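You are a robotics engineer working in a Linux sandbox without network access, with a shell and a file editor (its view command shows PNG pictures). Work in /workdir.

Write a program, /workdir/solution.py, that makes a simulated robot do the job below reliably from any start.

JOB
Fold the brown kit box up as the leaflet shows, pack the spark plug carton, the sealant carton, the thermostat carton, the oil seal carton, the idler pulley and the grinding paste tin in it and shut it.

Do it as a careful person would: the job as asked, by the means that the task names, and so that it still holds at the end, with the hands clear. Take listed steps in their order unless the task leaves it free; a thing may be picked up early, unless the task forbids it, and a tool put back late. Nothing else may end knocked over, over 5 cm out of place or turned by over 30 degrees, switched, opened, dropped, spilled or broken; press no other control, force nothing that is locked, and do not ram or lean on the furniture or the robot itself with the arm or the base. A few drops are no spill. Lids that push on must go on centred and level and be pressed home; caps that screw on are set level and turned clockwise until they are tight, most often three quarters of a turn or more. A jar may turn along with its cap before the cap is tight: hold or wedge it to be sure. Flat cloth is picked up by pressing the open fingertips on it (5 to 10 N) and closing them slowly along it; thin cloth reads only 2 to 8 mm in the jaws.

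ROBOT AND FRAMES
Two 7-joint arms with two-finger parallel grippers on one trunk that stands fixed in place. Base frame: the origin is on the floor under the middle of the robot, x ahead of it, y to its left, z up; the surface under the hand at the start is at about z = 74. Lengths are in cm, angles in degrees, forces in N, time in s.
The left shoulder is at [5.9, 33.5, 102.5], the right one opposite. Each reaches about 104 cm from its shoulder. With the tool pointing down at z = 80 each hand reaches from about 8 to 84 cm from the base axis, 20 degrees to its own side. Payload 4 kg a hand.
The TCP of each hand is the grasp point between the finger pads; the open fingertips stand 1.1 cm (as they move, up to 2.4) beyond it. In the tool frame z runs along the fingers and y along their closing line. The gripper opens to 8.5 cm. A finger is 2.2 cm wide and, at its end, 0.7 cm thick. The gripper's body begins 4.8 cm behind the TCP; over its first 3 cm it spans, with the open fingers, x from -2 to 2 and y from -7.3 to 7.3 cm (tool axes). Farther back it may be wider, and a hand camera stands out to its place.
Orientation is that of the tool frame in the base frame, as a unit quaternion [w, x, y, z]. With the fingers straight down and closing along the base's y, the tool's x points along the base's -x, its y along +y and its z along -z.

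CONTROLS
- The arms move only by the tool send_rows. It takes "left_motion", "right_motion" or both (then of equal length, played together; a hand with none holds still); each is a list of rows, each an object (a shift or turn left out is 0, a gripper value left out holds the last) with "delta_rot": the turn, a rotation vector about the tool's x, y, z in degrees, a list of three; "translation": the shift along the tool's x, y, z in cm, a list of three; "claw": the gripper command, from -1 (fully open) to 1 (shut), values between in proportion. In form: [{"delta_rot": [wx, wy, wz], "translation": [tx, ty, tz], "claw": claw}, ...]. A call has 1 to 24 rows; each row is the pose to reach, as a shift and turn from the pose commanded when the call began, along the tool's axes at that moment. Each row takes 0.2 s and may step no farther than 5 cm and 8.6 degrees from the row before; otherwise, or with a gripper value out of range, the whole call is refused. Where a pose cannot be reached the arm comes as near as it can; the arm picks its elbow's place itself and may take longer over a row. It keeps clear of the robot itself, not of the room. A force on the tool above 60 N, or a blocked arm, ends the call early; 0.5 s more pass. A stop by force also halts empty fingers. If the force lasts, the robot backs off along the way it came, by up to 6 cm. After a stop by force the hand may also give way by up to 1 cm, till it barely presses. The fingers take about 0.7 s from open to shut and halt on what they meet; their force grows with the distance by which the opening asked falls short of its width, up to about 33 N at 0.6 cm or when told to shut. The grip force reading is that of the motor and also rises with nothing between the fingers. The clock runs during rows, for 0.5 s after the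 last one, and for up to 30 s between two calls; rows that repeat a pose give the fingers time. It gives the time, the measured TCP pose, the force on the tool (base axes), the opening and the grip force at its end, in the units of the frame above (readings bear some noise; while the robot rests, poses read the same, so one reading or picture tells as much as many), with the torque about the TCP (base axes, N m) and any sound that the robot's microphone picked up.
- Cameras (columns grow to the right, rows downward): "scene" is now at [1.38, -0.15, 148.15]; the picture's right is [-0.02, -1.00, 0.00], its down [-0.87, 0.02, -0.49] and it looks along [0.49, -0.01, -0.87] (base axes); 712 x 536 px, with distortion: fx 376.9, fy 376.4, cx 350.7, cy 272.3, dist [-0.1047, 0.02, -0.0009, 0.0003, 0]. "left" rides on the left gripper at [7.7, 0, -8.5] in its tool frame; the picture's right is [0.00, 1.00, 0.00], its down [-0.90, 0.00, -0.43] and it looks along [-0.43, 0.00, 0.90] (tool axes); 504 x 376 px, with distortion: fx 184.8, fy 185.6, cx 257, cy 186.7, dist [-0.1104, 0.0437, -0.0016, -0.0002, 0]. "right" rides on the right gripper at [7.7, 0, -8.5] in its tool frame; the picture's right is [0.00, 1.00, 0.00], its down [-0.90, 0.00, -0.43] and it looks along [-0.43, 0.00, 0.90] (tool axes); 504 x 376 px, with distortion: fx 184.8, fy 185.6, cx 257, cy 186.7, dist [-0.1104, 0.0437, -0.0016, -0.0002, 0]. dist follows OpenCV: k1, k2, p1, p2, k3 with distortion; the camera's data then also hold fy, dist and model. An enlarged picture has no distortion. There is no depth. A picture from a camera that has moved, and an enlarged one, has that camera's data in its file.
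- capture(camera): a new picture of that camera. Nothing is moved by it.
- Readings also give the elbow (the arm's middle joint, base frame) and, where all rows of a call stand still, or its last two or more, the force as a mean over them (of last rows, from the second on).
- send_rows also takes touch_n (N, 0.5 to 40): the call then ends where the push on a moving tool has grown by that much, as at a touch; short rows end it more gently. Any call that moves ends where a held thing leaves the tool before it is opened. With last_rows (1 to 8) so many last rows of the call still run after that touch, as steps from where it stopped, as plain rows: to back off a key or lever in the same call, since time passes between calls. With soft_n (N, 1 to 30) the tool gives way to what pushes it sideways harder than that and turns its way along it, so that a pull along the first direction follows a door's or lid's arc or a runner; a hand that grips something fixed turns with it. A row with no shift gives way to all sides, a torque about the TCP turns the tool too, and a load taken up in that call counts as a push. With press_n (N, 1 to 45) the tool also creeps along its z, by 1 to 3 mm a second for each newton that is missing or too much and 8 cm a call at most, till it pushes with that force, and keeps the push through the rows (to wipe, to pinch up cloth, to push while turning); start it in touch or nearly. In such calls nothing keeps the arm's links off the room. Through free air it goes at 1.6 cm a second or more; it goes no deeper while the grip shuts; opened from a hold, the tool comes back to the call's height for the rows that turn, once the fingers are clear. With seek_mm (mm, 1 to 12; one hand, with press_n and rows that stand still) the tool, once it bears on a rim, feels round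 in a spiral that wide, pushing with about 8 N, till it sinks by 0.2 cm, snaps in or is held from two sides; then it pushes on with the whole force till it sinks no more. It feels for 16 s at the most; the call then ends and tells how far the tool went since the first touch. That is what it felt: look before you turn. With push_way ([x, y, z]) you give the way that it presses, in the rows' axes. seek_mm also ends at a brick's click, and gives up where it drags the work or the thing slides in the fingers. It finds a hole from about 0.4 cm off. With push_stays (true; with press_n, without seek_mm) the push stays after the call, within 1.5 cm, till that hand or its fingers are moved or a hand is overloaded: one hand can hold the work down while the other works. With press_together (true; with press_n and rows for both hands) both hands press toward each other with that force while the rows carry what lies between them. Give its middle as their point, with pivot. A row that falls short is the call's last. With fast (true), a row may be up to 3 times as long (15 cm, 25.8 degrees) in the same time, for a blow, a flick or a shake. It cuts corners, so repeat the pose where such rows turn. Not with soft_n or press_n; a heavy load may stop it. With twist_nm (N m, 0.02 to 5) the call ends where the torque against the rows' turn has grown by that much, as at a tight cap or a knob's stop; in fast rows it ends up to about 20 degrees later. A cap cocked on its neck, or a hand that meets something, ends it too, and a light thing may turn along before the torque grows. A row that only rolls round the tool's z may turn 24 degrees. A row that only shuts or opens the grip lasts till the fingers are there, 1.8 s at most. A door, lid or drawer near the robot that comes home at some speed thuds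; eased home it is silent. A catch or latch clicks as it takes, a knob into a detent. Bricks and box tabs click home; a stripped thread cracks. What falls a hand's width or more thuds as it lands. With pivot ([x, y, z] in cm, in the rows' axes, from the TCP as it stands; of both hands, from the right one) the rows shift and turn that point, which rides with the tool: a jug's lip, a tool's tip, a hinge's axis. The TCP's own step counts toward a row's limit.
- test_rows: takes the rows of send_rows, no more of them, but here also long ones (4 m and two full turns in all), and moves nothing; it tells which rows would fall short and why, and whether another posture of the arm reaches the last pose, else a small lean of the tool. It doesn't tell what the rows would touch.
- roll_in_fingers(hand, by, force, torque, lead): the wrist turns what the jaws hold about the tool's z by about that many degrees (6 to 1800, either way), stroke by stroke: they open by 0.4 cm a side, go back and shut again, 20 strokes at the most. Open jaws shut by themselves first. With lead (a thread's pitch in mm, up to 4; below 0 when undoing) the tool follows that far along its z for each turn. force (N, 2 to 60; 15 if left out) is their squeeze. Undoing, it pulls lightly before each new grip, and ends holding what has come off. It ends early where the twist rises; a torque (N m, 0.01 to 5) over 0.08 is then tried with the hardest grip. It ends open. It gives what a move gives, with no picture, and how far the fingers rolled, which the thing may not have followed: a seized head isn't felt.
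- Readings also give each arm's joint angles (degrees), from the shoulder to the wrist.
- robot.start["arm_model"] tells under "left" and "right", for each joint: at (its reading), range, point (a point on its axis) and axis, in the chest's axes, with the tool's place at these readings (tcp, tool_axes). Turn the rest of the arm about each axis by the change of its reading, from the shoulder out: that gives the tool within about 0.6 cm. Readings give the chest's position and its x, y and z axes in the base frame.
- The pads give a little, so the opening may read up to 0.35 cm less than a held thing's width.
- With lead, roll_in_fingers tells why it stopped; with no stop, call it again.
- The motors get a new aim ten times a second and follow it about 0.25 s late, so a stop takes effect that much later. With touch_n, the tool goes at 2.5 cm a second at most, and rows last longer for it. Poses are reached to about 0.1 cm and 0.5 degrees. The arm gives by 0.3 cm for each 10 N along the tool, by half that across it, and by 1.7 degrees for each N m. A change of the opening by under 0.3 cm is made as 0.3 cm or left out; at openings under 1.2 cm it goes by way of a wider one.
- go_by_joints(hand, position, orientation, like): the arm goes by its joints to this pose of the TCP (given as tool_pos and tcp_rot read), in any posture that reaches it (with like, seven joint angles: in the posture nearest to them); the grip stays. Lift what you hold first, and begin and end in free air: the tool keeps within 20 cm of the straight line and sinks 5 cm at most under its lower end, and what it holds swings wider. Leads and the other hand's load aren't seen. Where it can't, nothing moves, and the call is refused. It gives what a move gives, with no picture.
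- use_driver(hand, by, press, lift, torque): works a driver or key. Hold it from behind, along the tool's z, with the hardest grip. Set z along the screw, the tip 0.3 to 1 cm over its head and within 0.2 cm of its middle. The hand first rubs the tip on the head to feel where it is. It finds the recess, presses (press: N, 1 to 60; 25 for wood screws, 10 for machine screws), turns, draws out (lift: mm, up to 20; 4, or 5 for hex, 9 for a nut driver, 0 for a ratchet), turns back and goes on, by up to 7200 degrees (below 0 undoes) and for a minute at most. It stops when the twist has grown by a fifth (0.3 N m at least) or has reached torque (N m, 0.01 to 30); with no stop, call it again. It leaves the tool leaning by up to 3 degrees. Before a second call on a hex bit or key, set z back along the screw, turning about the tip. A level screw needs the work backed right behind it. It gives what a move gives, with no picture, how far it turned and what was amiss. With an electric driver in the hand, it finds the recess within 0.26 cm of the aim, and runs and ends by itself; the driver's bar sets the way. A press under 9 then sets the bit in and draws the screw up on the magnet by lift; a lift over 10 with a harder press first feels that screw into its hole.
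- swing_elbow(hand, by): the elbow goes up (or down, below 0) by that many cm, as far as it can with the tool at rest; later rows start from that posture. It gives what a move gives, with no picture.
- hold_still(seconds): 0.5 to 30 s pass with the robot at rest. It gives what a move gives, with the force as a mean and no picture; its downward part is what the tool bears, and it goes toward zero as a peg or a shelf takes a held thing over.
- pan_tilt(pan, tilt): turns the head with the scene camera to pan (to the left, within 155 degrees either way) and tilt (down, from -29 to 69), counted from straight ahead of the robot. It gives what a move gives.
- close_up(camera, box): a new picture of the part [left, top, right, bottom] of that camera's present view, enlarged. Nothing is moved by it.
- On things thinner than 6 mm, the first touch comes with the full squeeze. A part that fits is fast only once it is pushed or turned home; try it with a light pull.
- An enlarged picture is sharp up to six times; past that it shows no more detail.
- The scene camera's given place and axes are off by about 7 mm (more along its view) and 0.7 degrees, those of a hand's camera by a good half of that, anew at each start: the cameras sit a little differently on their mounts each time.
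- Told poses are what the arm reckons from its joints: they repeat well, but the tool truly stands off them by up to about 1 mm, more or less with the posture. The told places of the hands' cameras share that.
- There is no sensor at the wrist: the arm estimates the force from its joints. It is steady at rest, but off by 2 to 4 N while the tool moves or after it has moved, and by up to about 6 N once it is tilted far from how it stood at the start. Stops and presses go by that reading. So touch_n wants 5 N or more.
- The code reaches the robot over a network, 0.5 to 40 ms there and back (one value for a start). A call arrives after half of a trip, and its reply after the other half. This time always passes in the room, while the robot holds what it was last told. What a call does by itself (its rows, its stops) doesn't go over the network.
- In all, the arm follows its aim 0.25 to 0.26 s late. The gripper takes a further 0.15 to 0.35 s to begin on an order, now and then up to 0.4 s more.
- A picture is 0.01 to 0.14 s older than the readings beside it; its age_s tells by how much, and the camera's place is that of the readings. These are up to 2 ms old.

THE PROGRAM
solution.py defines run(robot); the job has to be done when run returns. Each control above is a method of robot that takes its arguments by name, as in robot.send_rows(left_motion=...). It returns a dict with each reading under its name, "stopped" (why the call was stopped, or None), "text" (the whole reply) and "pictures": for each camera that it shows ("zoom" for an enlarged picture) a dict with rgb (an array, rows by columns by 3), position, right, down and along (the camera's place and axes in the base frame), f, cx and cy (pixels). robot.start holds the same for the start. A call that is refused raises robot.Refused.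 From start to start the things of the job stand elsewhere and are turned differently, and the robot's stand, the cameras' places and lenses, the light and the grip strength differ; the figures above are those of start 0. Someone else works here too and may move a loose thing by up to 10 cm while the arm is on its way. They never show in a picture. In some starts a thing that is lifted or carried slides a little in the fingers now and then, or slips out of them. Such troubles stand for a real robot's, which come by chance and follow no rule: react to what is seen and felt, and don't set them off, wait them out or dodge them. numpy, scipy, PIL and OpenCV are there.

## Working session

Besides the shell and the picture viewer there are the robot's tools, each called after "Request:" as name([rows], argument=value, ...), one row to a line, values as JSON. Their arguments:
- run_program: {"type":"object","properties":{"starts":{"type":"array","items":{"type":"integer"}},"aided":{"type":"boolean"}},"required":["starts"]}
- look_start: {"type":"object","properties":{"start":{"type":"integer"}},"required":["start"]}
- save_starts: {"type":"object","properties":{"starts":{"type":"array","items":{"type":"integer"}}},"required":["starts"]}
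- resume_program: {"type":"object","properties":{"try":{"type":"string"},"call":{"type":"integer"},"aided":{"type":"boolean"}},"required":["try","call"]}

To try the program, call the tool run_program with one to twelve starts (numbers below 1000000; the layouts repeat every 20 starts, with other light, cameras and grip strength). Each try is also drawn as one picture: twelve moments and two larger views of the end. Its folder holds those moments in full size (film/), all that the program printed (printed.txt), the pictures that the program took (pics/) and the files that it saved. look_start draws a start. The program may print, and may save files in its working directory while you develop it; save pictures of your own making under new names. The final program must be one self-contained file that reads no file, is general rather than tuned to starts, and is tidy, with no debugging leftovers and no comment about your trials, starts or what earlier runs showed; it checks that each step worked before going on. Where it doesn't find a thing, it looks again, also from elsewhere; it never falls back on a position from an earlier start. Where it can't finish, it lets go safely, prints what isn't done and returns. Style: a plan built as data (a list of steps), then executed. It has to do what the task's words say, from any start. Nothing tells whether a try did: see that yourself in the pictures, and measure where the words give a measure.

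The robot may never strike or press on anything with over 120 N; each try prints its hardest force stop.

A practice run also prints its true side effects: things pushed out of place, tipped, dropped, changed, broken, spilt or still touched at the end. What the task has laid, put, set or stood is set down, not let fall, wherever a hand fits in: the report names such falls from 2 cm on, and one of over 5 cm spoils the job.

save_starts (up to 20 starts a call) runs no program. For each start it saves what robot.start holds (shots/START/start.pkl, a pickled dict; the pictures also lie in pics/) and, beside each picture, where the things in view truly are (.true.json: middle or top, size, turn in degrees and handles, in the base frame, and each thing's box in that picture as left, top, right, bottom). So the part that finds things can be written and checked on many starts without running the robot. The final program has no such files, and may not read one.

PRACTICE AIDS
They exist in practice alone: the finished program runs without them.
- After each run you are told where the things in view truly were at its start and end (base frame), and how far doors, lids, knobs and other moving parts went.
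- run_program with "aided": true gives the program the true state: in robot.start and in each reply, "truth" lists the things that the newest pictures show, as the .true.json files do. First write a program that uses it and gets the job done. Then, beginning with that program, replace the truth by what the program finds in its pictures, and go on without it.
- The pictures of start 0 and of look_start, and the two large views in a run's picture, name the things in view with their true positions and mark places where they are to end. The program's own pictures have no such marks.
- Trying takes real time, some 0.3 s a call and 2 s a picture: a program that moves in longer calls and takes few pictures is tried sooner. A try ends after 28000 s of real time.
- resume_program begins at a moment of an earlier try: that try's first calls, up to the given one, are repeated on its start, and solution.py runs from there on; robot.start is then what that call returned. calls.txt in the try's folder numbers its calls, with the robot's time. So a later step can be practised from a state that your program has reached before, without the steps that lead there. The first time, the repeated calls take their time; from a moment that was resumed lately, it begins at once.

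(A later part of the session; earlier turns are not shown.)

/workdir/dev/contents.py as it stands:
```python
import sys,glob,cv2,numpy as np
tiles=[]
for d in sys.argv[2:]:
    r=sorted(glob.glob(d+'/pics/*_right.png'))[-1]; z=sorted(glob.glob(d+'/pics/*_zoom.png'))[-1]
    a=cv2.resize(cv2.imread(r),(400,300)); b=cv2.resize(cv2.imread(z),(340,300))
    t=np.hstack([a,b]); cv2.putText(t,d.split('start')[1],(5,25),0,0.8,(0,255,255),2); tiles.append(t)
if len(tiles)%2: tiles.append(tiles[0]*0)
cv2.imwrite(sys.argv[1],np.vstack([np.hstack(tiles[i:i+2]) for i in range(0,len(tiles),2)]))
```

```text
truly, parts that move: brown kit box left lid wing turns from 90 (shut) to 0 (open) degrees: 0 at the start, 0 to 161.2 on the way, 90.8 at the end; brown kit box lid turns from 90 (shut) to 0 (open) degrees: 0 at the start, -0.9 to 94.2 on the way, 94.2 at the end; brown kit box lid flap turns from 90 (shut) to 0 (open) degrees: 0 at the start, -1.6 to 116.2 on the way, 85.6 at the end; brown kit box left back ear turns from 90 (shut) to 0 (open) degrees: 0 at the start, -78.4 to 158.8 on the way, 89.7 at the end; brown kit box back wall turns from 90 (shut) to 0 (open) degrees: -0 at the start, -0.1 to 90.5 on the way, 87.8 at the end; brown kit box inner wall turns from 90 (shut) to 0 (open) degrees: -0 at the start, -0 to 128 on the way, 96.5 at the end; brown kit box wall top turns from 90 (shut) to 0 (open) degrees: -0 at the start, -0 to 82.9 on the way, 82.6 at the end; brown kit box right lid wing turns from 90 (shut) to 0 (open) degrees: 0 at the start, 0 to 162.8 on the way, 91.7 at the end
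clear the way: stopped in row 6 (left hand): the held thing left the tool; the commanded pose is now the measured one
pack the idler pulley: stopped in row 9 (right hand): the held thing left the tool; the commanded pose is now the measured one
The box is folded, packed and shut.

start 226: the program ran to its end; ended at 739 s after 368 calls; force stops 0; side effects: none; picture: runs/117_start226/film.png
truly, at the start (base frame, cm): brown kit box middle [56.6, -18.4, 74.1], turned 8.0 degrees; spark plug carton middle [78.9, 15.0, 75.2], turned 132.0 degrees; brown kit box inside top [56.6, -18.2, 74.3], turned 8.0 degrees; sealant carton middle [68.6, 20.7, 75.1], turned 109.0 degrees; thermostat carton middle [55.4, -50.5, 75.4], turned -131.0 degrees; oil seal carton middle [53.6, -59.8, 74.9], turned 144.0 degrees; idler pulley middle [82.5, -51.2, 75.2], turned -98.0 degrees; grinding paste tin middle [49.2, 21.5, 75.2], turned 164.0 degrees; brown kit box left front ear middle [44.8, -30.8, 74.1], turned to -0.0 degrees (shut 90.0, open 0.0); brown kit box inner wall middle [58.8, -35.0, 74.1], turned to -0.0 degrees (shut 90.0, open 0.0); brown kit box wall top middle [58.4, -32.1, 74.1], turned to -0.0 degrees (shut 90.0, open 0.0); brown kit box front wall middle [58.0, -29.1, 74.1], turned to -0.0 degrees (shut 90.0, open 0.0); brown kit box left lid wing middle [41.6, 1.3, 74.1], turned to 0.0 degrees (shut 90.0, open 0.0); brown kit box left side middle [43.4, -20.1, 74.1], turned to 0.0 degrees (shut 90.0, open 0.0); brown kit box left back ear middle [42.0, -9.5, 74.1], turned to 0.0 degrees (shut 90.0, open 0.0); brown kit box lid middle [53.8, 2.6, 74.1], turned to 0.0 degrees (shut 90.0, open 0.0)
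truly, at the end (base frame, cm): brown kit box middle [56.9, -12.4, 74.1], turned 3.0 degrees; brown kit box wall top middle [57.2, -20.3, 79.5], turned to 82.5 degrees (shut 90.0, open 0.0); brown kit box front wall middle [57.2, -20.6, 76.8], turned to 89.5 degrees (shut 90.0, open 0.0); brown kit box inner wall middle [57.2, -19.9, 76.9], turned to 96.7 degrees (shut 90.0, open 0.0); brown kit box lid flap middle [57.2, -19.4, 76.9], turned to 86.4 degrees (shut 90.0, open 0.0); brown kit box left front ear middle [49.5, -20.6, 76.8], turned to 89.6 degrees (shut 90.0, open 0.0); brown kit box lid middle [56.8, -11.7, 79.3], turned to 93.4 degrees (shut 90.0, open 0.0); brown kit box left lid wing middle [46.7, -12.5, 77.3], turned to 90.2 degrees (shut 90.0, open 0.0); brown kit box right lid wing middle [67.0, -11.5, 77.3], turned to 90.8 degrees (shut 90.0, open 0.0); brown kit box left side middle [46.2, -12.9, 76.8], turned to 89.5 degrees (shut 90.0, open 0.0); brown kit box right side middle [67.5, -11.9, 76.8], turned to 89.5 degrees (shut 90.0, open 0.0); brown kit box back wall middle [56.5, -4.2, 76.8], turned to 87.7 degrees (shut 90.0, open 0.0); brown kit box left back ear middle [48.8, -4.9, 76.8], turned to 89.5 degrees (shut 90.0, open 0.0); leaflet middle [91.1, -15.5, 87.3], turned -87.0 degrees
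truly, parts that move: brown kit box left front ear turns from 90 (shut) to 0 (open) degrees: -0 at the start, -78.2 to 161.9 on the way, 89.6 at the end; brown kit box inner wall turns from 90 (shut) to 0 (open) degrees: -0 at the start, -0 to 128.4 on the way, 96.7 at the end; brown kit box wall top turns from 90 (shut) to 0 (open) degrees: -0 at the start, -0 to 82.7 on the way, 82.5 at the end; brown kit box front wall turns from 90 (shut) to 0 (open) degrees: -0 at the start, -0.1 to 90.5 on the way, 89.5 at the end; brown kit box left lid wing turns from 90 (shut) to 0 (open) degrees: 0 at the start, 0 to 159.8 on the way, 90.2 at the end; brown kit box left side turns from 90 (shut) to 0 (open) degrees: 0 at the start, 0 to 161 on the way, 89.5 at the end; brown kit box left back ear turns from 90 (shut) to 0 (open) degrees: 0 at the start, -78.2 to 157.7 on the way, 89.5 at the end; brown kit box lid turns from 90 (shut) to 0 (open) degrees: 0 at the start, -0.9 to 93.4 on the way, 93.4 at the end
pack the sealant carton: the fingers hold 0.0 cm, which is not the sealant carton
The box is folded, packed and shut.

start 227: the program ran to its end; ended at 633 s after 321 calls; force stops 0; side effects: none; picture: runs/117_start227/film.png
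truly, at the start (base frame, cm): brown kit box middle [55.9, 3.7, 74.1], turned 34.0 degrees; spark plug carton middle [60.8, 42.0, 75.2], turned -91.0 degrees; brown kit box inside top [55.8, 3.9, 74.3], turned 34.0 degrees; sealant carton middle [46.9, 43.8, 75.1], turned 68.0 degrees; thermostat carton middle [50.4, -29.0, 75.4], turned 66.0 degrees; oil seal carton middle [77.5, -24.1, 74.9], turned -83.0 degrees; idler pulley middle [71.6, -32.0, 75.2], turned 51.0 degrees; grinding paste tin middle [61.8, 32.8, 75.2], turned 26.0 degrees; brown kit box lid middle [44.0, 21.2, 74.1], turned to -0.0 degrees (shut 90.0, open 0.0); brown kit box right lid wing middle [53.9, 28.4, 74.1], turned to 0.0 degrees (shut 90.0, open 0.0); brown kit box left front ear middle [51.0, -12.7, 74.1], turned to -0.0 degrees (shut 90.0, open 0.0); brown kit box lid flap middle [38.4, 29.3, 74.1], turned to 0.0 degrees (shut 90.0, open 0.0); brown kit box back wall middle [49.8, 12.7, 74.1], turned to -0.0 degrees (shut 90.0, open 0.0); brown kit box right back ear middle [60.8, 20.1, 74.1], turned to 0.0 degrees (shut 90.0, open 0.0); brown kit box left side middle [45.0, -3.8, 74.1], turned to 0.0 degrees (shut 90.0, open 0.0); brown kit box left lid wing middle [33.7, 14.5, 74.1], turned to 0.0 degrees (shut 90.0, open 0.0)
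truly, at the end (base frame, cm): brown kit box middle [53.1, -1.9, 74.1], turned 8.0 degrees; brown kit box wall top middle [54.2, -9.6, 79.5], turned to 84.8 degrees (shut 90.0, open 0.0); brown kit box front wall middle [54.3, -10.0, 76.8], turned to 89.5 degrees (shut 90.0, open 0.0); brown kit box inner wall middle [54.2, -9.2, 76.9], turned to 94.4 degrees (shut 90.0, open 0.0); brown kit box lid flap middle [54.1, -8.8, 76.9], turned to 86.9 degrees (shut 90.0, open 0.0); brown kit box left front ear middle [46.6, -10.7, 76.8], turned to 89.6 degrees (shut 90.0, open 0.0); brown kit box lid middle [53.0, -1.2, 79.3], turned to 92.9 degrees (shut 90.0, open 0.0); brown kit box right lid wing middle [63.1, 0.0, 77.3], turned to 92.4 degrees (shut 90.0, open 0.0); brown kit box left lid wing middle [43.0, -3.0, 77.3], turned to 90.1 degrees (shut 90.0, open 0.0); brown kit box right side middle [63.7, -0.3, 76.8], turned to 89.4 degrees (shut 90.0, open 0.0); brown kit box left side middle [42.5, -3.4, 76.8], turned to 89.4 degrees (shut 90.0, open 0.0); brown kit box back wall middle [51.9, 6.3, 76.8], turned to 88.1 degrees (shut 90.0, open 0.0); brown kit box left back ear middle [44.3, 4.8, 76.8], turned to 89.5 degrees (shut 90.0, open 0.0); short boot middle [53.7, -60.2, 74.9], turned -180.0 degrees; leaflet middle [86.1, 3.9, 87.3], turned -83.0 degrees
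truly, parts that move: brown kit box lid turns from 90 (shut) to 0 (open) degrees: -0 at the start, -0.9 to 92.9 on the way, 92.9 at the end; brown kit box right lid wing turns from 90 (shut) to 0 (open) degrees: 0 at the start, 0 to 163.2 on the way, 92.4 at the end; brown kit box left front ear turns from 90 (shut) to 0 (open) degrees: -0 at the start, -77.4 to 158.9 on the way, 89.6 at the end; brown kit box lid flap turns from 90 (shut) to 0 (open) degrees: 0 at the start, -1.7 to 113.9 on the way, 86.9 at the end; brown kit box back wall turns from 90 (shut) to 0 (open) degrees: -0 at the start, -0.1 to 90.5 on the way, 88.1 at the end; brown kit box right back ear turns from 90 (shut) to 0 (open) degrees: 0 at the start, -75.2 to 159.3 on the way, 87.8 at the end; brown kit box left side turns from 90 (shut) to 0 (open) degrees: 0 at the start, 0 to 160.8 on the way, 89.4 at the end; brown kit box left lid wing turns from 90 (shut) to 0 (open) degrees: 0 at the start, 0 to 159.5 on the way, 90.1 at the end
The box is folded, packed and shut.

start 228: the program ran to its end; ended at 645 s after 323 calls; force stops 0; side effects: none; picture: runs/117_start228/film.png
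truly, at the start (base frame, cm): brown kit box middle [57.3, -7.8, 74.1], turned -12.0 degrees; spark plug carton middle [50.3, 32.0, 75.2], turned -80.0 degrees; brown kit box inside top [57.3, -7.6, 74.3], turned -12.0 degrees; sealant carton middle [82.1, 26.1, 75.1], turned 116.0 degrees; thermostat carton middle [42.3, -30.4, 75.4], turned -28.0 degrees; oil seal carton middle [47.0, -42.9, 74.9], turned 136.0 degrees; idler pulley middle [72.9, -37.5, 75.2], turned 147.0 degrees; grinding paste tin middle [60.2, 37.0, 75.2], turned -136.0 degrees; brown kit box inner wall middle [53.8, -24.1, 74.1], turned to -0.0 degrees (shut 90.0, open 0.0); brown kit box wall top middle [54.4, -21.3, 74.1], turned to -0.0 degrees (shut 90.0, open 0.0); brown kit box front wall middle [55.0, -18.4, 74.1], turned to -0.0 degrees (shut 90.0, open 0.0); brown kit box right front ear middle [68.1, -21.1, 74.1], turned to -0.0 degrees (shut 90.0, open 0.0); brown kit box left front ear middle [42.0, -15.5, 74.1], turned to -0.0 degrees (shut 90.0, open 0.0); brown kit box left lid wing middle [49.8, 15.8, 74.1], turned to 0.0 degrees (shut 90.0, open 0.0); brown kit box left back ear middle [46.6, 5.5, 74.1], turned to 0.0 degrees (shut 90.0, open 0.0); brown kit box right side middle [70.3, -10.6, 74.1], turned to 0.0 degrees (shut 90.0, open 0.0)
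truly, at the end (base frame, cm): brown kit box middle [56.1, -7.7, 74.1], turned -2.0 degrees; brown kit box wall top middle [55.8, -15.6, 79.5], turned to 82.7 degrees (shut 90.0, open 0.0); brown kit box front wall middle [55.8, -15.9, 76.8], turned to 89.5 degrees (shut 90.0, open 0.0); brown kit box inner wall middle [55.8, -15.2, 76.9], turned to 96.5 degrees (shut 90.0, open 0.0); brown kit box lid flap middle [55.8, -14.7, 76.6], turned to 85.2 degrees (shut 90.0, open 0.0); brown kit box left front ear middle [48.1, -15.3, 76.8], turned to 89.6 degrees (shut 90.0, open 0.0); brown kit box lid middle [56.2, -7.0, 79.1], turned to 94.6 degrees (shut 90.0, open 0.0); brown kit box right side middle [66.8, -8.2, 76.8], turned to 89.7 degrees (shut 90.0, open 0.0); brown kit box right lid wing middle [66.3, -7.7, 77.1], turned to 90.6 degrees (shut 90.0, open 0.0); brown kit box left side middle [45.5, -7.3, 76.8], turned to 89.7 degrees (shut 90.0, open 0.0); brown kit box left lid wing middle [46.0, -6.9, 77.1], turned to 91.0 degrees (shut 90.0, open 0.0); brown kit box back wall middle [56.5, 0.5, 76.8], turned to 87.8 degrees (shut 90.0, open 0.0); brown kit box left back ear middle [48.7, 0.4, 76.8], turned to 89.8 degrees (shut 90.0, open 0.0); short boot middle [53.8, -65.2, 74.9], turned -180.0 degrees; short boot middle [41.8, -68.7, 74.9], turned 0.0 degrees
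truly, parts that move: brown kit box inner wall turns from 90 (shut) to 0 (open) degrees: -0 at the start, -0 to 130.5 on the way, 96.5 at the end; brown kit box wall top turns from 90 (shut) to 0 (open) degrees: -0 at the start, -0 to 82.9 on the way, 82.7 at the end; brown kit box front wall turns from 90 (shut) to 0 (open) degrees: -0 at the start, -0.1 to 90.5 on the way, 89.5 at the end; brown kit box right front ear turns from 90 (shut) to 0 (open) degrees: -0 at the start, -75.8 to 159.9 on the way, 89.6 at the end; brown kit box left front ear turns from 90 (shut) to 0 (open) degrees: -0 at the start, -77.7 to 159.2 on the way, 89.6 at the end; brown kit box left lid wing turns from 90 (shut) to 0 (open) degrees: 0 at the start, 0 to 161.7 on the way, 91 at the end; brown kit box left back ear turns from 90 (shut) to 0 (open) degrees: 0 at the start, -77.6 to 158.9 on the way, 89.8 at the end; brown kit box right side turns from 90 (shut) to 0 (open) degrees: 0 at the start, 0 to 160.3 on the way, 89.7 at the end
The box is folded, packed and shut.

start 229: the program ran to its end; ended at 663 s after 330 calls; force stops 0; side effects: none; picture: runs/117_start229/film.png
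truly, at the start (base frame, cm): brown kit box middle [58.5, -17.3, 74.1], turned 14.0 degrees; spark plug carton middle [50.8, 20.8, 75.2], turned -2.0 degrees; brown kit box inside top [58.4, -17.1, 74.3], turned 14.0 degrees; sealant carton middle [71.3, 21.0, 75.1], turned 82.0 degrees; thermostat carton middle [37.0, -42.3, 75.4], turned -9.0 degrees; oil seal carton middle [46.6, -50.3, 74.9], turned 143.0 degrees; idler pulley middle [62.1, -45.8, 75.2], turned -51.0 degrees; grinding paste tin middle [50.0, 31.2, 75.2], turned 3.0 degrees; brown kit box left lid wing middle [41.3, 0.5, 74.1], turned to 0.0 degrees (shut 90.0, open 0.0); brown kit box lid middle [53.2, 3.2, 74.1], turned to 0.0 degrees (shut 90.0, open 0.0); brown kit box lid flap middle [50.8, 12.8, 74.1], turned to 0.0 degrees (shut 90.0, open 0.0); brown kit box left front ear middle [48.2, -31.0, 74.1], turned to -0.0 degrees (shut 90.0, open 0.0); brown kit box left back ear middle [42.9, -10.1, 74.1], turned to 0.0 degrees (shut 90.0, open 0.0); brown kit box back wall middle [55.8, -6.8, 74.1], turned to -0.0 degrees (shut 90.0, open 0.0); brown kit box inner wall middle [62.6, -33.5, 74.1], turned to -0.0 degrees (shut 90.0, open 0.0); brown kit box wall top middle [61.9, -30.6, 74.1], turned to -0.0 degrees (shut 90.0, open 0.0)
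truly, at the end (base frame, cm): brown kit box middle [54.0, -10.8, 74.1], turned 2.0 degrees; brown kit box wall top middle [54.3, -18.7, 79.5], turned to 82.5 degrees (shut 90.0, open 0.0); brown kit box front wall middle [54.4, -19.0, 76.8], turned to 89.5 degrees (shut 90.0, open 0.0); brown kit box inner wall middle [54.3, -18.3, 76.9], turned to 96.7 degrees (shut 90.0, open 0.0); brown kit box lid flap middle [54.3, -17.8, 76.7], turned to 85.6 degrees (shut 90.0, open 0.0); brown kit box left front ear middle [46.6, -19.0, 76.8], turned to 89.6 degrees (shut 90.0, open 0.0); brown kit box lid middle [54.0, -10.1, 79.2], turned to 94.2 degrees (shut 90.0, open 0.0); brown kit box right side middle [64.7, -10.4, 76.8], turned to 89.6 degrees (shut 90.0, open 0.0); brown kit box right lid wing middle [64.2, -10.0, 77.1], turned to 90.6 degrees (shut 90.0, open 0.0); brown kit box left side middle [43.4, -11.2, 76.8], turned to 89.6 degrees (shut 90.0, open 0.0); brown kit box left lid wing middle [43.8, -10.8, 77.1], turned to 90.1 degrees (shut 90.0, open 0.0); brown kit box back wall middle [53.7, -2.6, 76.8], turned to 87.7 degrees (shut 90.0, open 0.0); brown kit box left back ear middle [46.0, -3.3, 76.8], turned to 89.8 degrees (shut 90.0, open 0.0); leaflet middle [88.3, -15.8, 87.3], turned -99.0 degrees
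truly, parts that move: brown kit box left lid wing turns from 90 (shut) to 0 (open) degrees: 0 at the start, 0 to 159.6 on the way, 90.1 at the end; brown kit box lid turns from 90 (shut) to 0 (open) degrees: 0 at the start, -0.9 to 94.2 on the way, 94.2 at the end; brown kit box lid flap turns from 90 (shut) to 0 (open) degrees: 0 at the start, -1.1 to 116.8 on the way, 85.6 at the end; brown kit box left front ear turns from 90 (shut) to 0 (open) degrees: -0 at the start, -77.5 to 159.6 on the way, 89.6 at the end; brown kit box left back ear turns from 90 (shut) to 0 (open) degrees: 0 at the start, -77.4 to 159.4 on the way, 89.8 at the end; brown kit box back wall turns from 90 (shut) to 0 (open) degrees: -0 at the start, -0.1 to 90.5 on the way, 87.7 at the end; brown kit box inner wall turns from 90 (shut) to 0 (open) degrees: -0 at the start, -0 to 132.7 on the way, 96.7 at the end; brown kit box wall top turns from 90 (shut) to 0 (open) degrees: -0 at the start, -0.3 to 82.7 on the way, 82.5 at the end
The box is folded, packed and shut.
```

```bash
cd /workdir; python3 dev/contents.py /tmp/a.png runs/117_start22*; python3 -c "
import cv2; a=cv2.imread('/tmp/a.png'); cv2.imwrite('/tmp/a.png',cv2.resize(a,None,fx=0.75,fy=0.75,interpolation=cv2.INTER_AREA))"
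```

```text
(no output)
```

View /tmp/a.png

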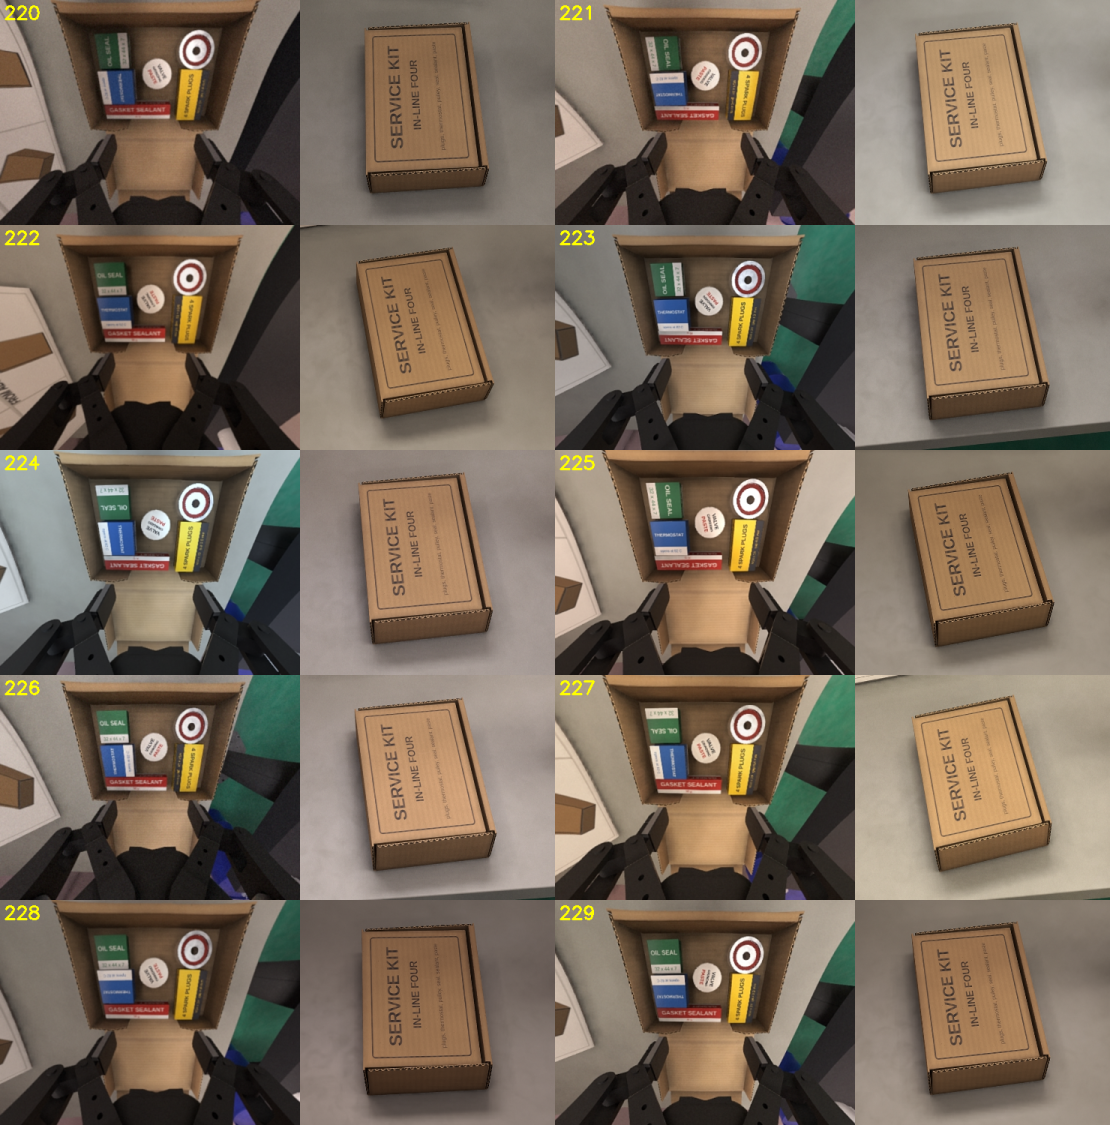

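Request:
run_program(starts=[230,231,232,233,234,235,236,237,238,239])

```text
start 230: the program ran to its end; ended at 636 s after 329 calls; force stops 0; side effects: none; picture: runs/118_start230/film.png
truly, at the start (base frame, cm): brown kit box middle [44.5, -7.0, 74.1], turned 7.0 degrees; spark plug carton middle [34.7, 29.8, 75.2], turned 170.0 degrees; brown kit box inside top [44.5, -6.8, 74.3], turned 7.0 degrees; sealant carton middle [60.3, 31.9, 75.1], turned -80.0 degrees; thermostat carton middle [38.7, -40.7, 75.4], turned 18.0 degrees; oil seal carton middle [46.8, -35.6, 74.9], turned 6.0 degrees; idler pulley middle [59.6, -36.3, 75.2], turned -179.0 degrees; grinding paste tin middle [40.4, 40.0, 75.2], turned -179.0 degrees; brown kit box right lid wing middle [54.2, 15.7, 74.1], turned to 0.0 degrees (shut 90.0, open 0.0); brown kit box lid flap middle [40.9, 23.8, 74.1], turned to 0.0 degrees (shut 90.0, open 0.0); brown kit box inner wall middle [46.4, -23.6, 74.1], turned to -0.0 degrees (shut 90.0, open 0.0); brown kit box lid middle [42.1, 14.0, 74.1], turned to 0.0 degrees (shut 90.0, open 0.0); brown kit box wall top middle [46.1, -20.7, 74.1], turned to -0.0 degrees (shut 90.0, open 0.0); brown kit box front wall middle [45.7, -17.7, 74.1], turned to -0.0 degrees (shut 90.0, open 0.0); brown kit box right front ear middle [58.9, -16.1, 74.1], turned to -0.0 degrees (shut 90.0, open 0.0); brown kit box right back ear middle [56.5, 5.2, 74.1], turned to 0.0 degrees (shut 90.0, open 0.0)
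truly, at the end (base frame, cm): brown kit box middle [43.8, -7.0, 74.1], turned 2.0 degrees; brown kit box wall top middle [44.1, -14.9, 79.5], turned to 86.3 degrees (shut 90.0, open 0.0); brown kit box front wall middle [44.1, -15.2, 76.8], turned to 89.5 degrees (shut 90.0, open 0.0); brown kit box inner wall middle [44.1, -14.5, 76.9], turned to 92.9 degrees (shut 90.0, open 0.0); brown kit box lid flap middle [44.0, -14.1, 76.7], turned to 87.9 degrees (shut 90.0, open 0.0); brown kit box left front ear middle [36.3, -15.1, 76.8], turned to 89.6 degrees (shut 90.0, open 0.0); brown kit box lid middle [43.8, -6.5, 79.2], turned to 92.2 degrees (shut 90.0, open 0.0); brown kit box right lid wing middle [53.9, -6.4, 77.1], turned to 91.9 degrees (shut 90.0, open 0.0); brown kit box left lid wing middle [33.6, -7.1, 77.1], turned to 91.0 degrees (shut 90.0, open 0.0); brown kit box right side middle [54.5, -6.6, 76.8], turned to 89.5 degrees (shut 90.0, open 0.0); brown kit box left side middle [33.1, -7.4, 76.8], turned to 89.5 degrees (shut 90.0, open 0.0); brown kit box back wall middle [43.5, 1.2, 76.8], turned to 89.7 degrees (shut 90.0, open 0.0); brown kit box left back ear middle [35.8, 0.6, 76.8], turned to 89.6 degrees (shut 90.0, open 0.0); short boot middle [38.8, -65.2, 74.9], turned -180.0 degrees; leaflet middle [73.5, 2.4, 87.3], turned -91.0 degrees
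truly, parts that move: brown kit box right lid wing turns from 90 (shut) to 0 (open) degrees: 0 at the start, 0 to 162.7 on the way, 91.9 at the end; brown kit box lid flap turns from 90 (shut) to 0 (open) degrees: 0 at the start, -2.5 to 119.3 on the way, 87.9 at the end; brown kit box inner wall turns from 90 (shut) to 0 (open) degrees: -0 at the start, -0 to 125.7 on the way, 92.9 at the end; brown kit box lid turns from 90 (shut) to 0 (open) degrees: 0 at the start, -0.9 to 92.2 on the way, 92.2 at the end; brown kit box wall top turns from 90 (shut) to 0 (open) degrees: -0 at the start, -1.4 to 86.5 on the way, 86.3 at the end; brown kit box front wall turns from 90 (shut) to 0 (open) degrees: -0 at the start, -0.1 to 90.5 on the way, 89.5 at the end; brown kit box right front ear turns from 90 (shut) to 0 (open) degrees: -0 at the start, -77.1 to 159.9 on the way, 89.6 at the end; brown kit box right back ear turns from 90 (shut) to 0 (open) degrees: 0 at the start, -77 to 158.8 on the way, 87.2 at the end
The box is folded, packed and shut.

start 231: the program ran to its end; ended at 677 s after 337 calls; force stops 0; side effects: none; picture: runs/118_start231/film.png
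truly, at the start (base frame, cm): brown kit box middle [55.6, -14.3, 74.1], turned 16.0 degrees; spark plug carton middle [46.4, 27.3, 75.2], turned -53.0 degrees; brown kit box inside top [55.6, -14.1, 74.3], turned 16.0 degrees; sealant carton middle [73.1, 21.4, 75.1], turned -67.0 degrees; thermostat carton middle [41.2, -46.3, 75.4], turned -171.0 degrees; oil seal carton middle [55.2, -51.7, 74.9], turned 145.0 degrees; idler pulley middle [38.3, -35.0, 75.2], turned -41.0 degrees; grinding paste tin middle [57.1, 38.4, 75.2], turned -174.0 degrees; brown kit box left front ear middle [45.7, -28.2, 74.1], turned to -0.0 degrees (shut 90.0, open 0.0); brown kit box left side middle [42.8, -17.8, 74.1], turned to 0.0 degrees (shut 90.0, open 0.0); brown kit box front wall middle [58.5, -24.7, 74.1], turned to -0.0 degrees (shut 90.0, open 0.0); brown kit box wall top middle [59.3, -27.6, 74.1], turned to -0.0 degrees (shut 90.0, open 0.0); brown kit box inner wall middle [60.1, -30.4, 74.1], turned to -0.0 degrees (shut 90.0, open 0.0); brown kit box lid middle [50.0, 6.1, 74.1], turned to 0.0 degrees (shut 90.0, open 0.0); brown kit box lid flap middle [47.4, 15.6, 74.1], turned to 0.0 degrees (shut 90.0, open 0.0); brown kit box right lid wing middle [61.7, 9.7, 74.1], turned to 0.0 degrees (shut 90.0, open 0.0)
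truly, at the end (base frame, cm): brown kit box middle [51.6, -12.8, 74.1], turned -5.0 degrees; brown kit box wall top middle [51.0, -20.6, 79.5], turned to 82.6 degrees (shut 90.0, open 0.0); brown kit box front wall middle [50.9, -20.9, 76.8], turned to 89.5 degrees (shut 90.0, open 0.0); brown kit box inner wall middle [51.0, -20.2, 76.9], turned to 96.5 degrees (shut 90.0, open 0.0); brown kit box lid flap middle [51.0, -19.8, 76.6], turned to 85.5 degrees (shut 90.0, open 0.0); brown kit box left front ear middle [43.3, -20.0, 76.8], turned to 89.6 degrees (shut 90.0, open 0.0); brown kit box lid middle [51.7, -12.1, 79.2], turned to 94.3 degrees (shut 90.0, open 0.0); brown kit box right side middle [62.2, -13.7, 76.8], turned to 89.6 degrees (shut 90.0, open 0.0); brown kit box right lid wing middle [61.7, -13.2, 77.1], turned to 92.5 degrees (shut 90.0, open 0.0); brown kit box left side middle [41.0, -11.9, 76.8], turned to 89.6 degrees (shut 90.0, open 0.0); brown kit box back wall middle [52.3, -4.6, 76.8], turned to 87.8 degrees (shut 90.0, open 0.0); brown kit box left lid wing middle [41.5, -11.5, 77.1], turned to 90.8 degrees (shut 90.0, open 0.0); brown kit box left back ear middle [44.6, -4.3, 76.8], turned to 89.5 degrees (shut 90.0, open 0.0); short boot middle [48.7, -70.2, 74.9], turned -180.0 degrees; leaflet middle [85.4, -18.3, 87.3], turned -83.0 degrees; short boot middle [36.8, -73.7, 74.9], turned 0.0 degrees
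truly, parts that move: brown kit box left front ear turns from 90 (shut) to 0 (open) degrees: -0 at the start, -74.9 to 158.4 on the way, 89.6 at the end; brown kit box left side turns from 90 (shut) to 0 (open) degrees: 0 at the start, 0 to 160 on the way, 89.6 at the end; brown kit box front wall turns from 90 (shut) to 0 (open) degrees: -0 at the start, -0.1 to 90.5 on the way, 89.5 at the end; brown kit box wall top turns from 90 (shut) to 0 (open) degrees: -0 at the start, -0.1 to 82.9 on the way, 82.6 at the end; brown kit box inner wall turns from 90 (shut) to 0 (open) degrees: -0 at the start, -0 to 128.7 on the way, 96.5 at the end; brown kit box lid turns from 90 (shut) to 0 (open) degrees: 0 at the start, -1 to 94.3 on the way, 94.3 at the end; brown kit box lid flap turns from 90 (shut) to 0 (open) degrees: 0 at the start, -1.4 to 119.4 on the way, 85.5 at the end; brown kit box right lid wing turns from 90 (shut) to 0 (open) degrees: 0 at the start, 0 to 163.8 on the way, 92.5 at the end
raise the first side wall: the near wall stands at 4 degrees
The box is folded, packed and shut.

start 232: the program ran to its end; ended at 653 s after 332 calls; force stops 0; side effects: none; picture: runs/118_start232/film.png
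truly, at the start (base frame, cm): brown kit box middle [46.7, -7.9, 74.1], turned 18.0 degrees; spark plug carton middle [67.2, 40.7, 75.2], turned 2.0 degrees; brown kit box inside top [46.6, -7.8, 74.3], turned 18.0 degrees; sealant carton middle [39.8, 31.3, 75.1], turned 30.0 degrees; thermostat carton middle [61.3, -35.1, 75.4], turned -148.0 degrees; oil seal carton middle [35.4, -34.8, 74.9], turned -37.0 degrees; idler pulley middle [27.6, -22.5, 75.2], turned 102.0 degrees; grinding paste tin middle [47.4, 40.7, 75.2], turned 56.0 degrees; brown kit box right lid wing middle [51.6, 16.3, 74.1], turned to 0.0 degrees (shut 90.0, open 0.0); brown kit box inner wall middle [51.9, -23.9, 74.1], turned to -0.0 degrees (shut 90.0, open 0.0); brown kit box wall top middle [51.0, -21.1, 74.1], turned to -0.0 degrees (shut 90.0, open 0.0); brown kit box front wall middle [50.0, -18.2, 74.1], turned to -0.0 degrees (shut 90.0, open 0.0); brown kit box lid middle [40.1, 12.1, 74.1], turned to 0.0 degrees (shut 90.0, open 0.0); brown kit box right back ear middle [56.0, 6.4, 74.1], turned to 0.0 degrees (shut 90.0, open 0.0); brown kit box lid flap middle [37.0, 21.5, 74.1], turned to 0.0 degrees (shut 90.0, open 0.0); brown kit box left front ear middle [37.4, -22.3, 74.1], turned to -0.0 degrees (shut 90.0, open 0.0)
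truly, at the end (base frame, cm): brown kit box middle [45.1, -9.4, 74.1], turned -2.0 degrees; brown kit box wall top middle [44.8, -17.2, 79.5], turned to 86.0 degrees (shut 90.0, open 0.0); brown kit box front wall middle [44.8, -17.6, 76.8], turned to 89.5 degrees (shut 90.0, open 0.0); brown kit box inner wall middle [44.8, -16.9, 76.9], turned to 93.2 degrees (shut 90.0, open 0.0); brown kit box lid flap middle [44.8, -16.5, 76.7], turned to 88.0 degrees (shut 90.0, open 0.0); brown kit box left front ear middle [37.1, -16.9, 76.8], turned to 89.6 degrees (shut 90.0, open 0.0); brown kit box lid middle [45.1, -8.9, 79.2], turned to 92.2 degrees (shut 90.0, open 0.0); brown kit box right lid wing middle [55.2, -9.5, 77.2], turned to 92.5 degrees (shut 90.0, open 0.0); brown kit box left lid wing middle [34.9, -8.8, 77.2], turned to 90.7 degrees (shut 90.0, open 0.0); brown kit box right side middle [55.8, -9.8, 76.8], turned to 89.4 degrees (shut 90.0, open 0.0); brown kit box left side middle [34.4, -9.0, 76.8], turned to 89.4 degrees (shut 90.0, open 0.0); brown kit box back wall middle [45.4, -1.2, 76.8], turned to 89.7 degrees (shut 90.0, open 0.0); brown kit box left back ear middle [37.7, -1.3, 76.8], turned to 89.6 degrees (shut 90.0, open 0.0); leaflet middle [74.5, 6.3, 87.3], turned -86.0 degrees; short boot middle [43.8, -65.2, 74.9], turned -180.0 degrees; short boot middle [31.8, -68.7, 74.9], turned 0.0 degrees
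truly, parts that move: brown kit box right lid wing turns from 90 (shut) to 0 (open) degrees: 0 at the start, 0 to 163.7 on the way, 92.5 at the end; brown kit box inner wall turns from 90 (shut) to 0 (open) degrees: -0 at the start, -0 to 131.6 on the way, 93.2 at the end; brown kit box wall top turns from 90 (shut) to 0 (open) degrees: -0 at the start, -0.6 to 86.9 on the way, 86 at the end; brown kit box front wall turns from 90 (shut) to 0 (open) degrees: -0 at the start, -0.1 to 90.5 on the way, 89.5 at the end; brown kit box lid turns from 90 (shut) to 0 (open) degrees: 0 at the start, -1 to 92.2 on the way, 92.2 at the end; brown kit box right back ear turns from 90 (shut) to 0 (open) degrees: 0 at the start, -76.6 to 159.4 on the way, 87.7 at the end; brown kit box lid flap turns from 90 (shut) to 0 (open) degrees: 0 at the start, -1.8 to 118.9 on the way, 88 at the end; brown kit box left front ear turns from 90 (shut) to 0 (open) degrees: -0 at the start, -78.8 to 157.8 on the way, 89.6 at the end
The box is folded, packed and shut.

start 233: the program ran to its end; ended at 648 s after 329 calls; force stops 0; side effects: none; picture: runs/118_start233/film.png
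truly, at the start (base frame, cm): brown kit box middle [54.2, -9.8, 74.1], turned -16.0 degrees; spark plug carton middle [33.9, 20.4, 75.2], turned 150.0 degrees; brown kit box inside top [54.3, -9.6, 74.3], turned -16.0 degrees; sealant carton middle [70.5, 26.9, 75.1], turned -173.0 degrees; thermostat carton middle [46.5, -51.8, 75.4], turned -62.0 degrees; oil seal carton middle [46.7, -33.0, 74.9], turned -148.0 degrees; idler pulley middle [60.9, -54.7, 75.2], turned -82.0 degrees; grinding paste tin middle [47.0, 29.8, 75.2], turned 78.0 degrees; brown kit box inner wall middle [49.7, -25.9, 74.1], turned to -0.0 degrees (shut 90.0, open 0.0); brown kit box wall top middle [50.5, -23.1, 74.1], turned to -0.0 degrees (shut 90.0, open 0.0); brown kit box front wall middle [51.3, -20.2, 74.1], turned to -0.0 degrees (shut 90.0, open 0.0); brown kit box right front ear middle [64.1, -23.7, 74.1], turned to -0.0 degrees (shut 90.0, open 0.0); brown kit box left front ear middle [38.5, -16.5, 74.1], turned to -0.0 degrees (shut 90.0, open 0.0); brown kit box left back ear middle [44.3, 4.2, 74.1], turned to 0.0 degrees (shut 90.0, open 0.0); brown kit box left lid wing middle [48.2, 14.2, 74.1], turned to 0.0 degrees (shut 90.0, open 0.0); brown kit box right side middle [67.0, -13.4, 74.1], turned to 0.0 degrees (shut 90.0, open 0.0)
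truly, at the end (base frame, cm): brown kit box middle [53.6, -8.8, 74.1], turned 1.0 degrees; brown kit box wall top middle [53.7, -16.7, 79.5], turned to 84.9 degrees (shut 90.0, open 0.0); brown kit box front wall middle [53.7, -17.0, 76.8], turned to 89.5 degrees (shut 90.0, open 0.0); brown kit box inner wall middle [53.7, -16.3, 76.9], turned to 94.3 degrees (shut 90.0, open 0.0); brown kit box lid flap middle [53.7, -15.9, 76.9], turned to 87.7 degrees (shut 90.0, open 0.0); brown kit box left front ear middle [46.0, -16.8, 76.8], turned to 89.6 degrees (shut 90.0, open 0.0); brown kit box lid middle [53.6, -8.3, 79.3], turned to 92.3 degrees (shut 90.0, open 0.0); brown kit box left lid wing middle [43.4, -8.7, 77.2], turned to 90.3 degrees (shut 90.0, open 0.0); brown kit box right lid wing middle [63.7, -8.4, 77.2], turned to 92.0 degrees (shut 90.0, open 0.0); brown kit box left side middle [42.9, -9.0, 76.8], turned to 89.4 degrees (shut 90.0, open 0.0); brown kit box right side middle [64.3, -8.7, 76.8], turned to 89.4 degrees (shut 90.0, open 0.0); brown kit box back wall middle [53.5, -0.6, 76.8], turned to 89.0 degrees (shut 90.0, open 0.0); brown kit box left back ear middle [45.7, -1.1, 76.8], turned to 89.5 degrees (shut 90.0, open 0.0); leaflet middle [84.6, -15.3, 87.3], turned -91.0 degrees
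truly, parts that move: brown kit box inner wall turns from 90 (shut) to 0 (open) degrees: -0 at the start, -0 to 126.7 on the way, 94.3 at the end; brown kit box wall top turns from 90 (shut) to 0 (open) degrees: -0 at the start, -0 to 85.2 on the way, 84.9 at the end; brown kit box front wall turns from 90 (shut) to 0 (open) degrees: -0 at the start, -0.1 to 90.5 on the way, 89.5 at the end; brown kit box right front ear turns from 90 (shut) to 0 (open) degrees: -0 at the start, -75.5 to 160 on the way, 89.6 at the end; brown kit box left front ear turns from 90 (shut) to 0 (open) degrees: -0 at the start, -77.1 to 159.8 on the way, 89.6 at the end; brown kit box left back ear turns from 90 (shut) to 0 (open) degrees: 0 at the start, -77.1 to 159.3 on the way, 89.5 at the end; brown kit box left lid wing turns from 90 (shut) to 0 (open) degrees: 0 at the start, 0 to 159.8 on the way, 90.3 at the end; brown kit box right side turns from 90 (shut) to 0 (open) degrees: 0 at the start, 0 to 160.2 on the way, 89.4 at the end
The box is folded, packed and shut.

start 234: the program ran to its end; ended at 649 s after 331 calls; force stops 0; side effects: none; picture: runs/118_start234/film.png
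truly, at the start (base frame, cm): brown kit box middle [51.3, -8.8, 74.1], turned 0.0 degrees; spark plug carton middle [46.2, 29.4, 75.2], turned 51.0 degrees; brown kit box inside top [51.3, -8.6, 74.3], turned 0.0 degrees; sealant carton middle [78.3, 13.9, 75.1], turned -90.0 degrees; thermostat carton middle [51.9, -34.8, 75.4], turned 114.0 degrees; oil seal carton middle [50.4, -45.0, 74.9], turned -107.0 degrees; idler pulley middle [72.3, -51.9, 75.2], turned 116.0 degrees; grinding paste tin middle [73.8, 28.5, 75.2], turned -51.0 degrees; brown kit box lid middle [51.4, 12.3, 74.1], turned to 0.0 degrees (shut 90.0, open 0.0); brown kit box back wall middle [51.4, 2.0, 74.1], turned to -0.0 degrees (shut 90.0, open 0.0); brown kit box right lid wing middle [63.7, 12.6, 74.1], turned to 0.0 degrees (shut 90.0, open 0.0); brown kit box right back ear middle [64.7, 1.9, 74.1], turned to 0.0 degrees (shut 90.0, open 0.0); brown kit box lid flap middle [51.5, 22.2, 74.1], turned to -0.0 degrees (shut 90.0, open 0.0); brown kit box left lid wing middle [39.2, 12.7, 74.1], turned to 0.0 degrees (shut 90.0, open 0.0); brown kit box left back ear middle [38.1, 2.0, 74.1], turned to 0.0 degrees (shut 90.0, open 0.0); brown kit box right side middle [64.6, -8.9, 74.1], turned to 0.0 degrees (shut 90.0, open 0.0)
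truly, at the end (base frame, cm): brown kit box middle [53.1, -5.4, 74.1], turned 5.0 degrees; brown kit box wall top middle [53.8, -13.2, 79.5], turned to 81.9 degrees (shut 90.0, open 0.0); brown kit box front wall middle [53.8, -13.6, 76.8], turned to 89.5 degrees (shut 90.0, open 0.0); brown kit box inner wall middle [53.8, -12.9, 76.9], turned to 97.2 degrees (shut 90.0, open 0.0); brown kit box lid flap middle [53.7, -12.4, 76.9], turned to 86.1 degrees (shut 90.0, open 0.0); brown kit box left front ear middle [46.1, -13.9, 76.8], turned to 89.6 degrees (shut 90.0, open 0.0); brown kit box lid middle [53.1, -4.7, 79.3], turned to 93.7 degrees (shut 90.0, open 0.0); brown kit box left lid wing middle [43.0, -5.8, 77.2], turned to 91.1 degrees (shut 90.0, open 0.0); brown kit box left side middle [42.5, -6.3, 76.8], turned to 89.5 degrees (shut 90.0, open 0.0); brown kit box right lid wing middle [63.2, -4.2, 77.2], turned to 92.5 degrees (shut 90.0, open 0.0); brown kit box right side middle [63.8, -4.5, 76.8], turned to 89.5 degrees (shut 90.0, open 0.0); brown kit box back wall middle [52.5, 2.8, 76.8], turned to 87.7 degrees (shut 90.0, open 0.0); brown kit box left back ear middle [44.8, 1.8, 76.8], turned to 89.6 degrees (shut 90.0, open 0.0); leaflet middle [93.9, -10.8, 87.3], turned -93.0 degrees
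truly, parts that move: brown kit box lid turns from 90 (shut) to 0 (open) degrees: 0 at the start, -0.9 to 93.7 on the way, 93.7 at the end; brown kit box back wall turns from 90 (shut) to 0 (open) degrees: -0 at the start, -0.1 to 90.5 on the way, 87.7 at the end; brown kit box right lid wing turns from 90 (shut) to 0 (open) degrees: 0 at the start, 0 to 164 on the way, 92.5 at the end; brown kit box right back ear turns from 90 (shut) to 0 (open) degrees: 0 at the start, -76.1 to 158.8 on the way, 87.5 at the end; brown kit box lid flap turns from 90 (shut) to 0 (open) degrees: -0 at the start, -1.6 to 116.8 on the way, 86.1 at the end; brown kit box left lid wing turns from 90 (shut) to 0 (open) degrees: 0 at the start, 0 to 161 on the way, 91.1 at the end; brown kit box left back ear turns from 90 (shut) to 0 (open) degrees: 0 at the start, -78 to 159.1 on the way, 89.6 at the end; brown kit box right side turns from 90 (shut) to 0 (open) degrees: 0 at the start, 0 to 160.4 on the way, 89.5 at the end
The box is folded, packed and shut.

start 235: the program ran to its end; ended at 681 s after 351 calls; force stops 0; side effects: none; picture: runs/118_start235/film.png
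truly, at the start (base frame, cm): brown kit box middle [54.8, -5.9, 74.1], turned 4.0 degrees; spark plug carton middle [83.3, 24.9, 75.2], turned 76.0 degrees; brown kit box inside top [54.8, -5.7, 74.3], turned 4.0 degrees; sealant carton middle [64.7, 34.9, 75.1], turned 55.0 degrees; thermostat carton middle [85.9, -36.7, 75.4], turned 34.0 degrees; oil seal carton middle [77.8, -48.5, 74.9], turned 93.0 degrees; idler pulley middle [63.1, -38.0, 75.2], turned -107.0 degrees; grinding paste tin middle [49.6, 37.4, 75.2], turned -113.0 degrees; brown kit box lid flap middle [52.6, 25.0, 74.1], turned to 0.0 degrees (shut 90.0, open 0.0); brown kit box lid middle [53.3, 15.2, 74.1], turned to 0.0 degrees (shut 90.0, open 0.0); brown kit box inner wall middle [56.0, -22.6, 74.1], turned to -0.0 degrees (shut 90.0, open 0.0); brown kit box left front ear middle [42.3, -17.6, 74.1], turned to -0.0 degrees (shut 90.0, open 0.0); brown kit box wall top middle [55.8, -19.7, 74.1], turned to -0.0 degrees (shut 90.0, open 0.0); brown kit box left lid wing middle [41.1, 14.7, 74.1], turned to 0.0 degrees (shut 90.0, open 0.0); brown kit box front wall middle [55.6, -16.7, 74.1], turned to -0.0 degrees (shut 90.0, open 0.0); brown kit box right lid wing middle [65.5, 16.4, 74.1], turned to 0.0 degrees (shut 90.0, open 0.0)
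truly, at the end (base frame, cm): brown kit box middle [55.8, -8.0, 74.1], turned 1.0 degrees; brown kit box wall top middle [56.0, -15.8, 79.5], turned to 82.9 degrees (shut 90.0, open 0.0); brown kit box front wall middle [56.0, -16.1, 76.8], turned to 89.5 degrees (shut 90.0, open 0.0); brown kit box inner wall middle [56.0, -15.4, 76.9], turned to 96.3 degrees (shut 90.0, open 0.0); brown kit box lid flap middle [56.0, -15.0, 76.8], turned to 87.0 degrees (shut 90.0, open 0.0); brown kit box left front ear middle [48.2, -16.0, 76.8], turned to 89.6 degrees (shut 90.0, open 0.0); brown kit box lid middle [55.8, -7.3, 79.2], turned to 93.0 degrees (shut 90.0, open 0.0); brown kit box left lid wing middle [45.6, -7.9, 77.2], turned to 90.1 degrees (shut 90.0, open 0.0); brown kit box left side middle [45.1, -8.2, 76.8], turned to 89.5 degrees (shut 90.0, open 0.0); brown kit box right lid wing middle [65.9, -7.4, 77.2], turned to 91.4 degrees (shut 90.0, open 0.0); brown kit box right side middle [66.5, -7.7, 76.8], turned to 89.5 degrees (shut 90.0, open 0.0); brown kit box back wall middle [55.6, 0.3, 76.8], turned to 88.6 degrees (shut 90.0, open 0.0); brown kit box left back ear middle [47.8, -0.3, 76.8], turned to 89.5 degrees (shut 90.0, open 0.0); short boot middle [58.8, -65.2, 74.9], turned -180.0 degrees; short boot middle [46.8, -68.7, 74.9], turned 0.0 degrees; leaflet middle [91.6, -8.0, 87.3], turned -93.0 degrees
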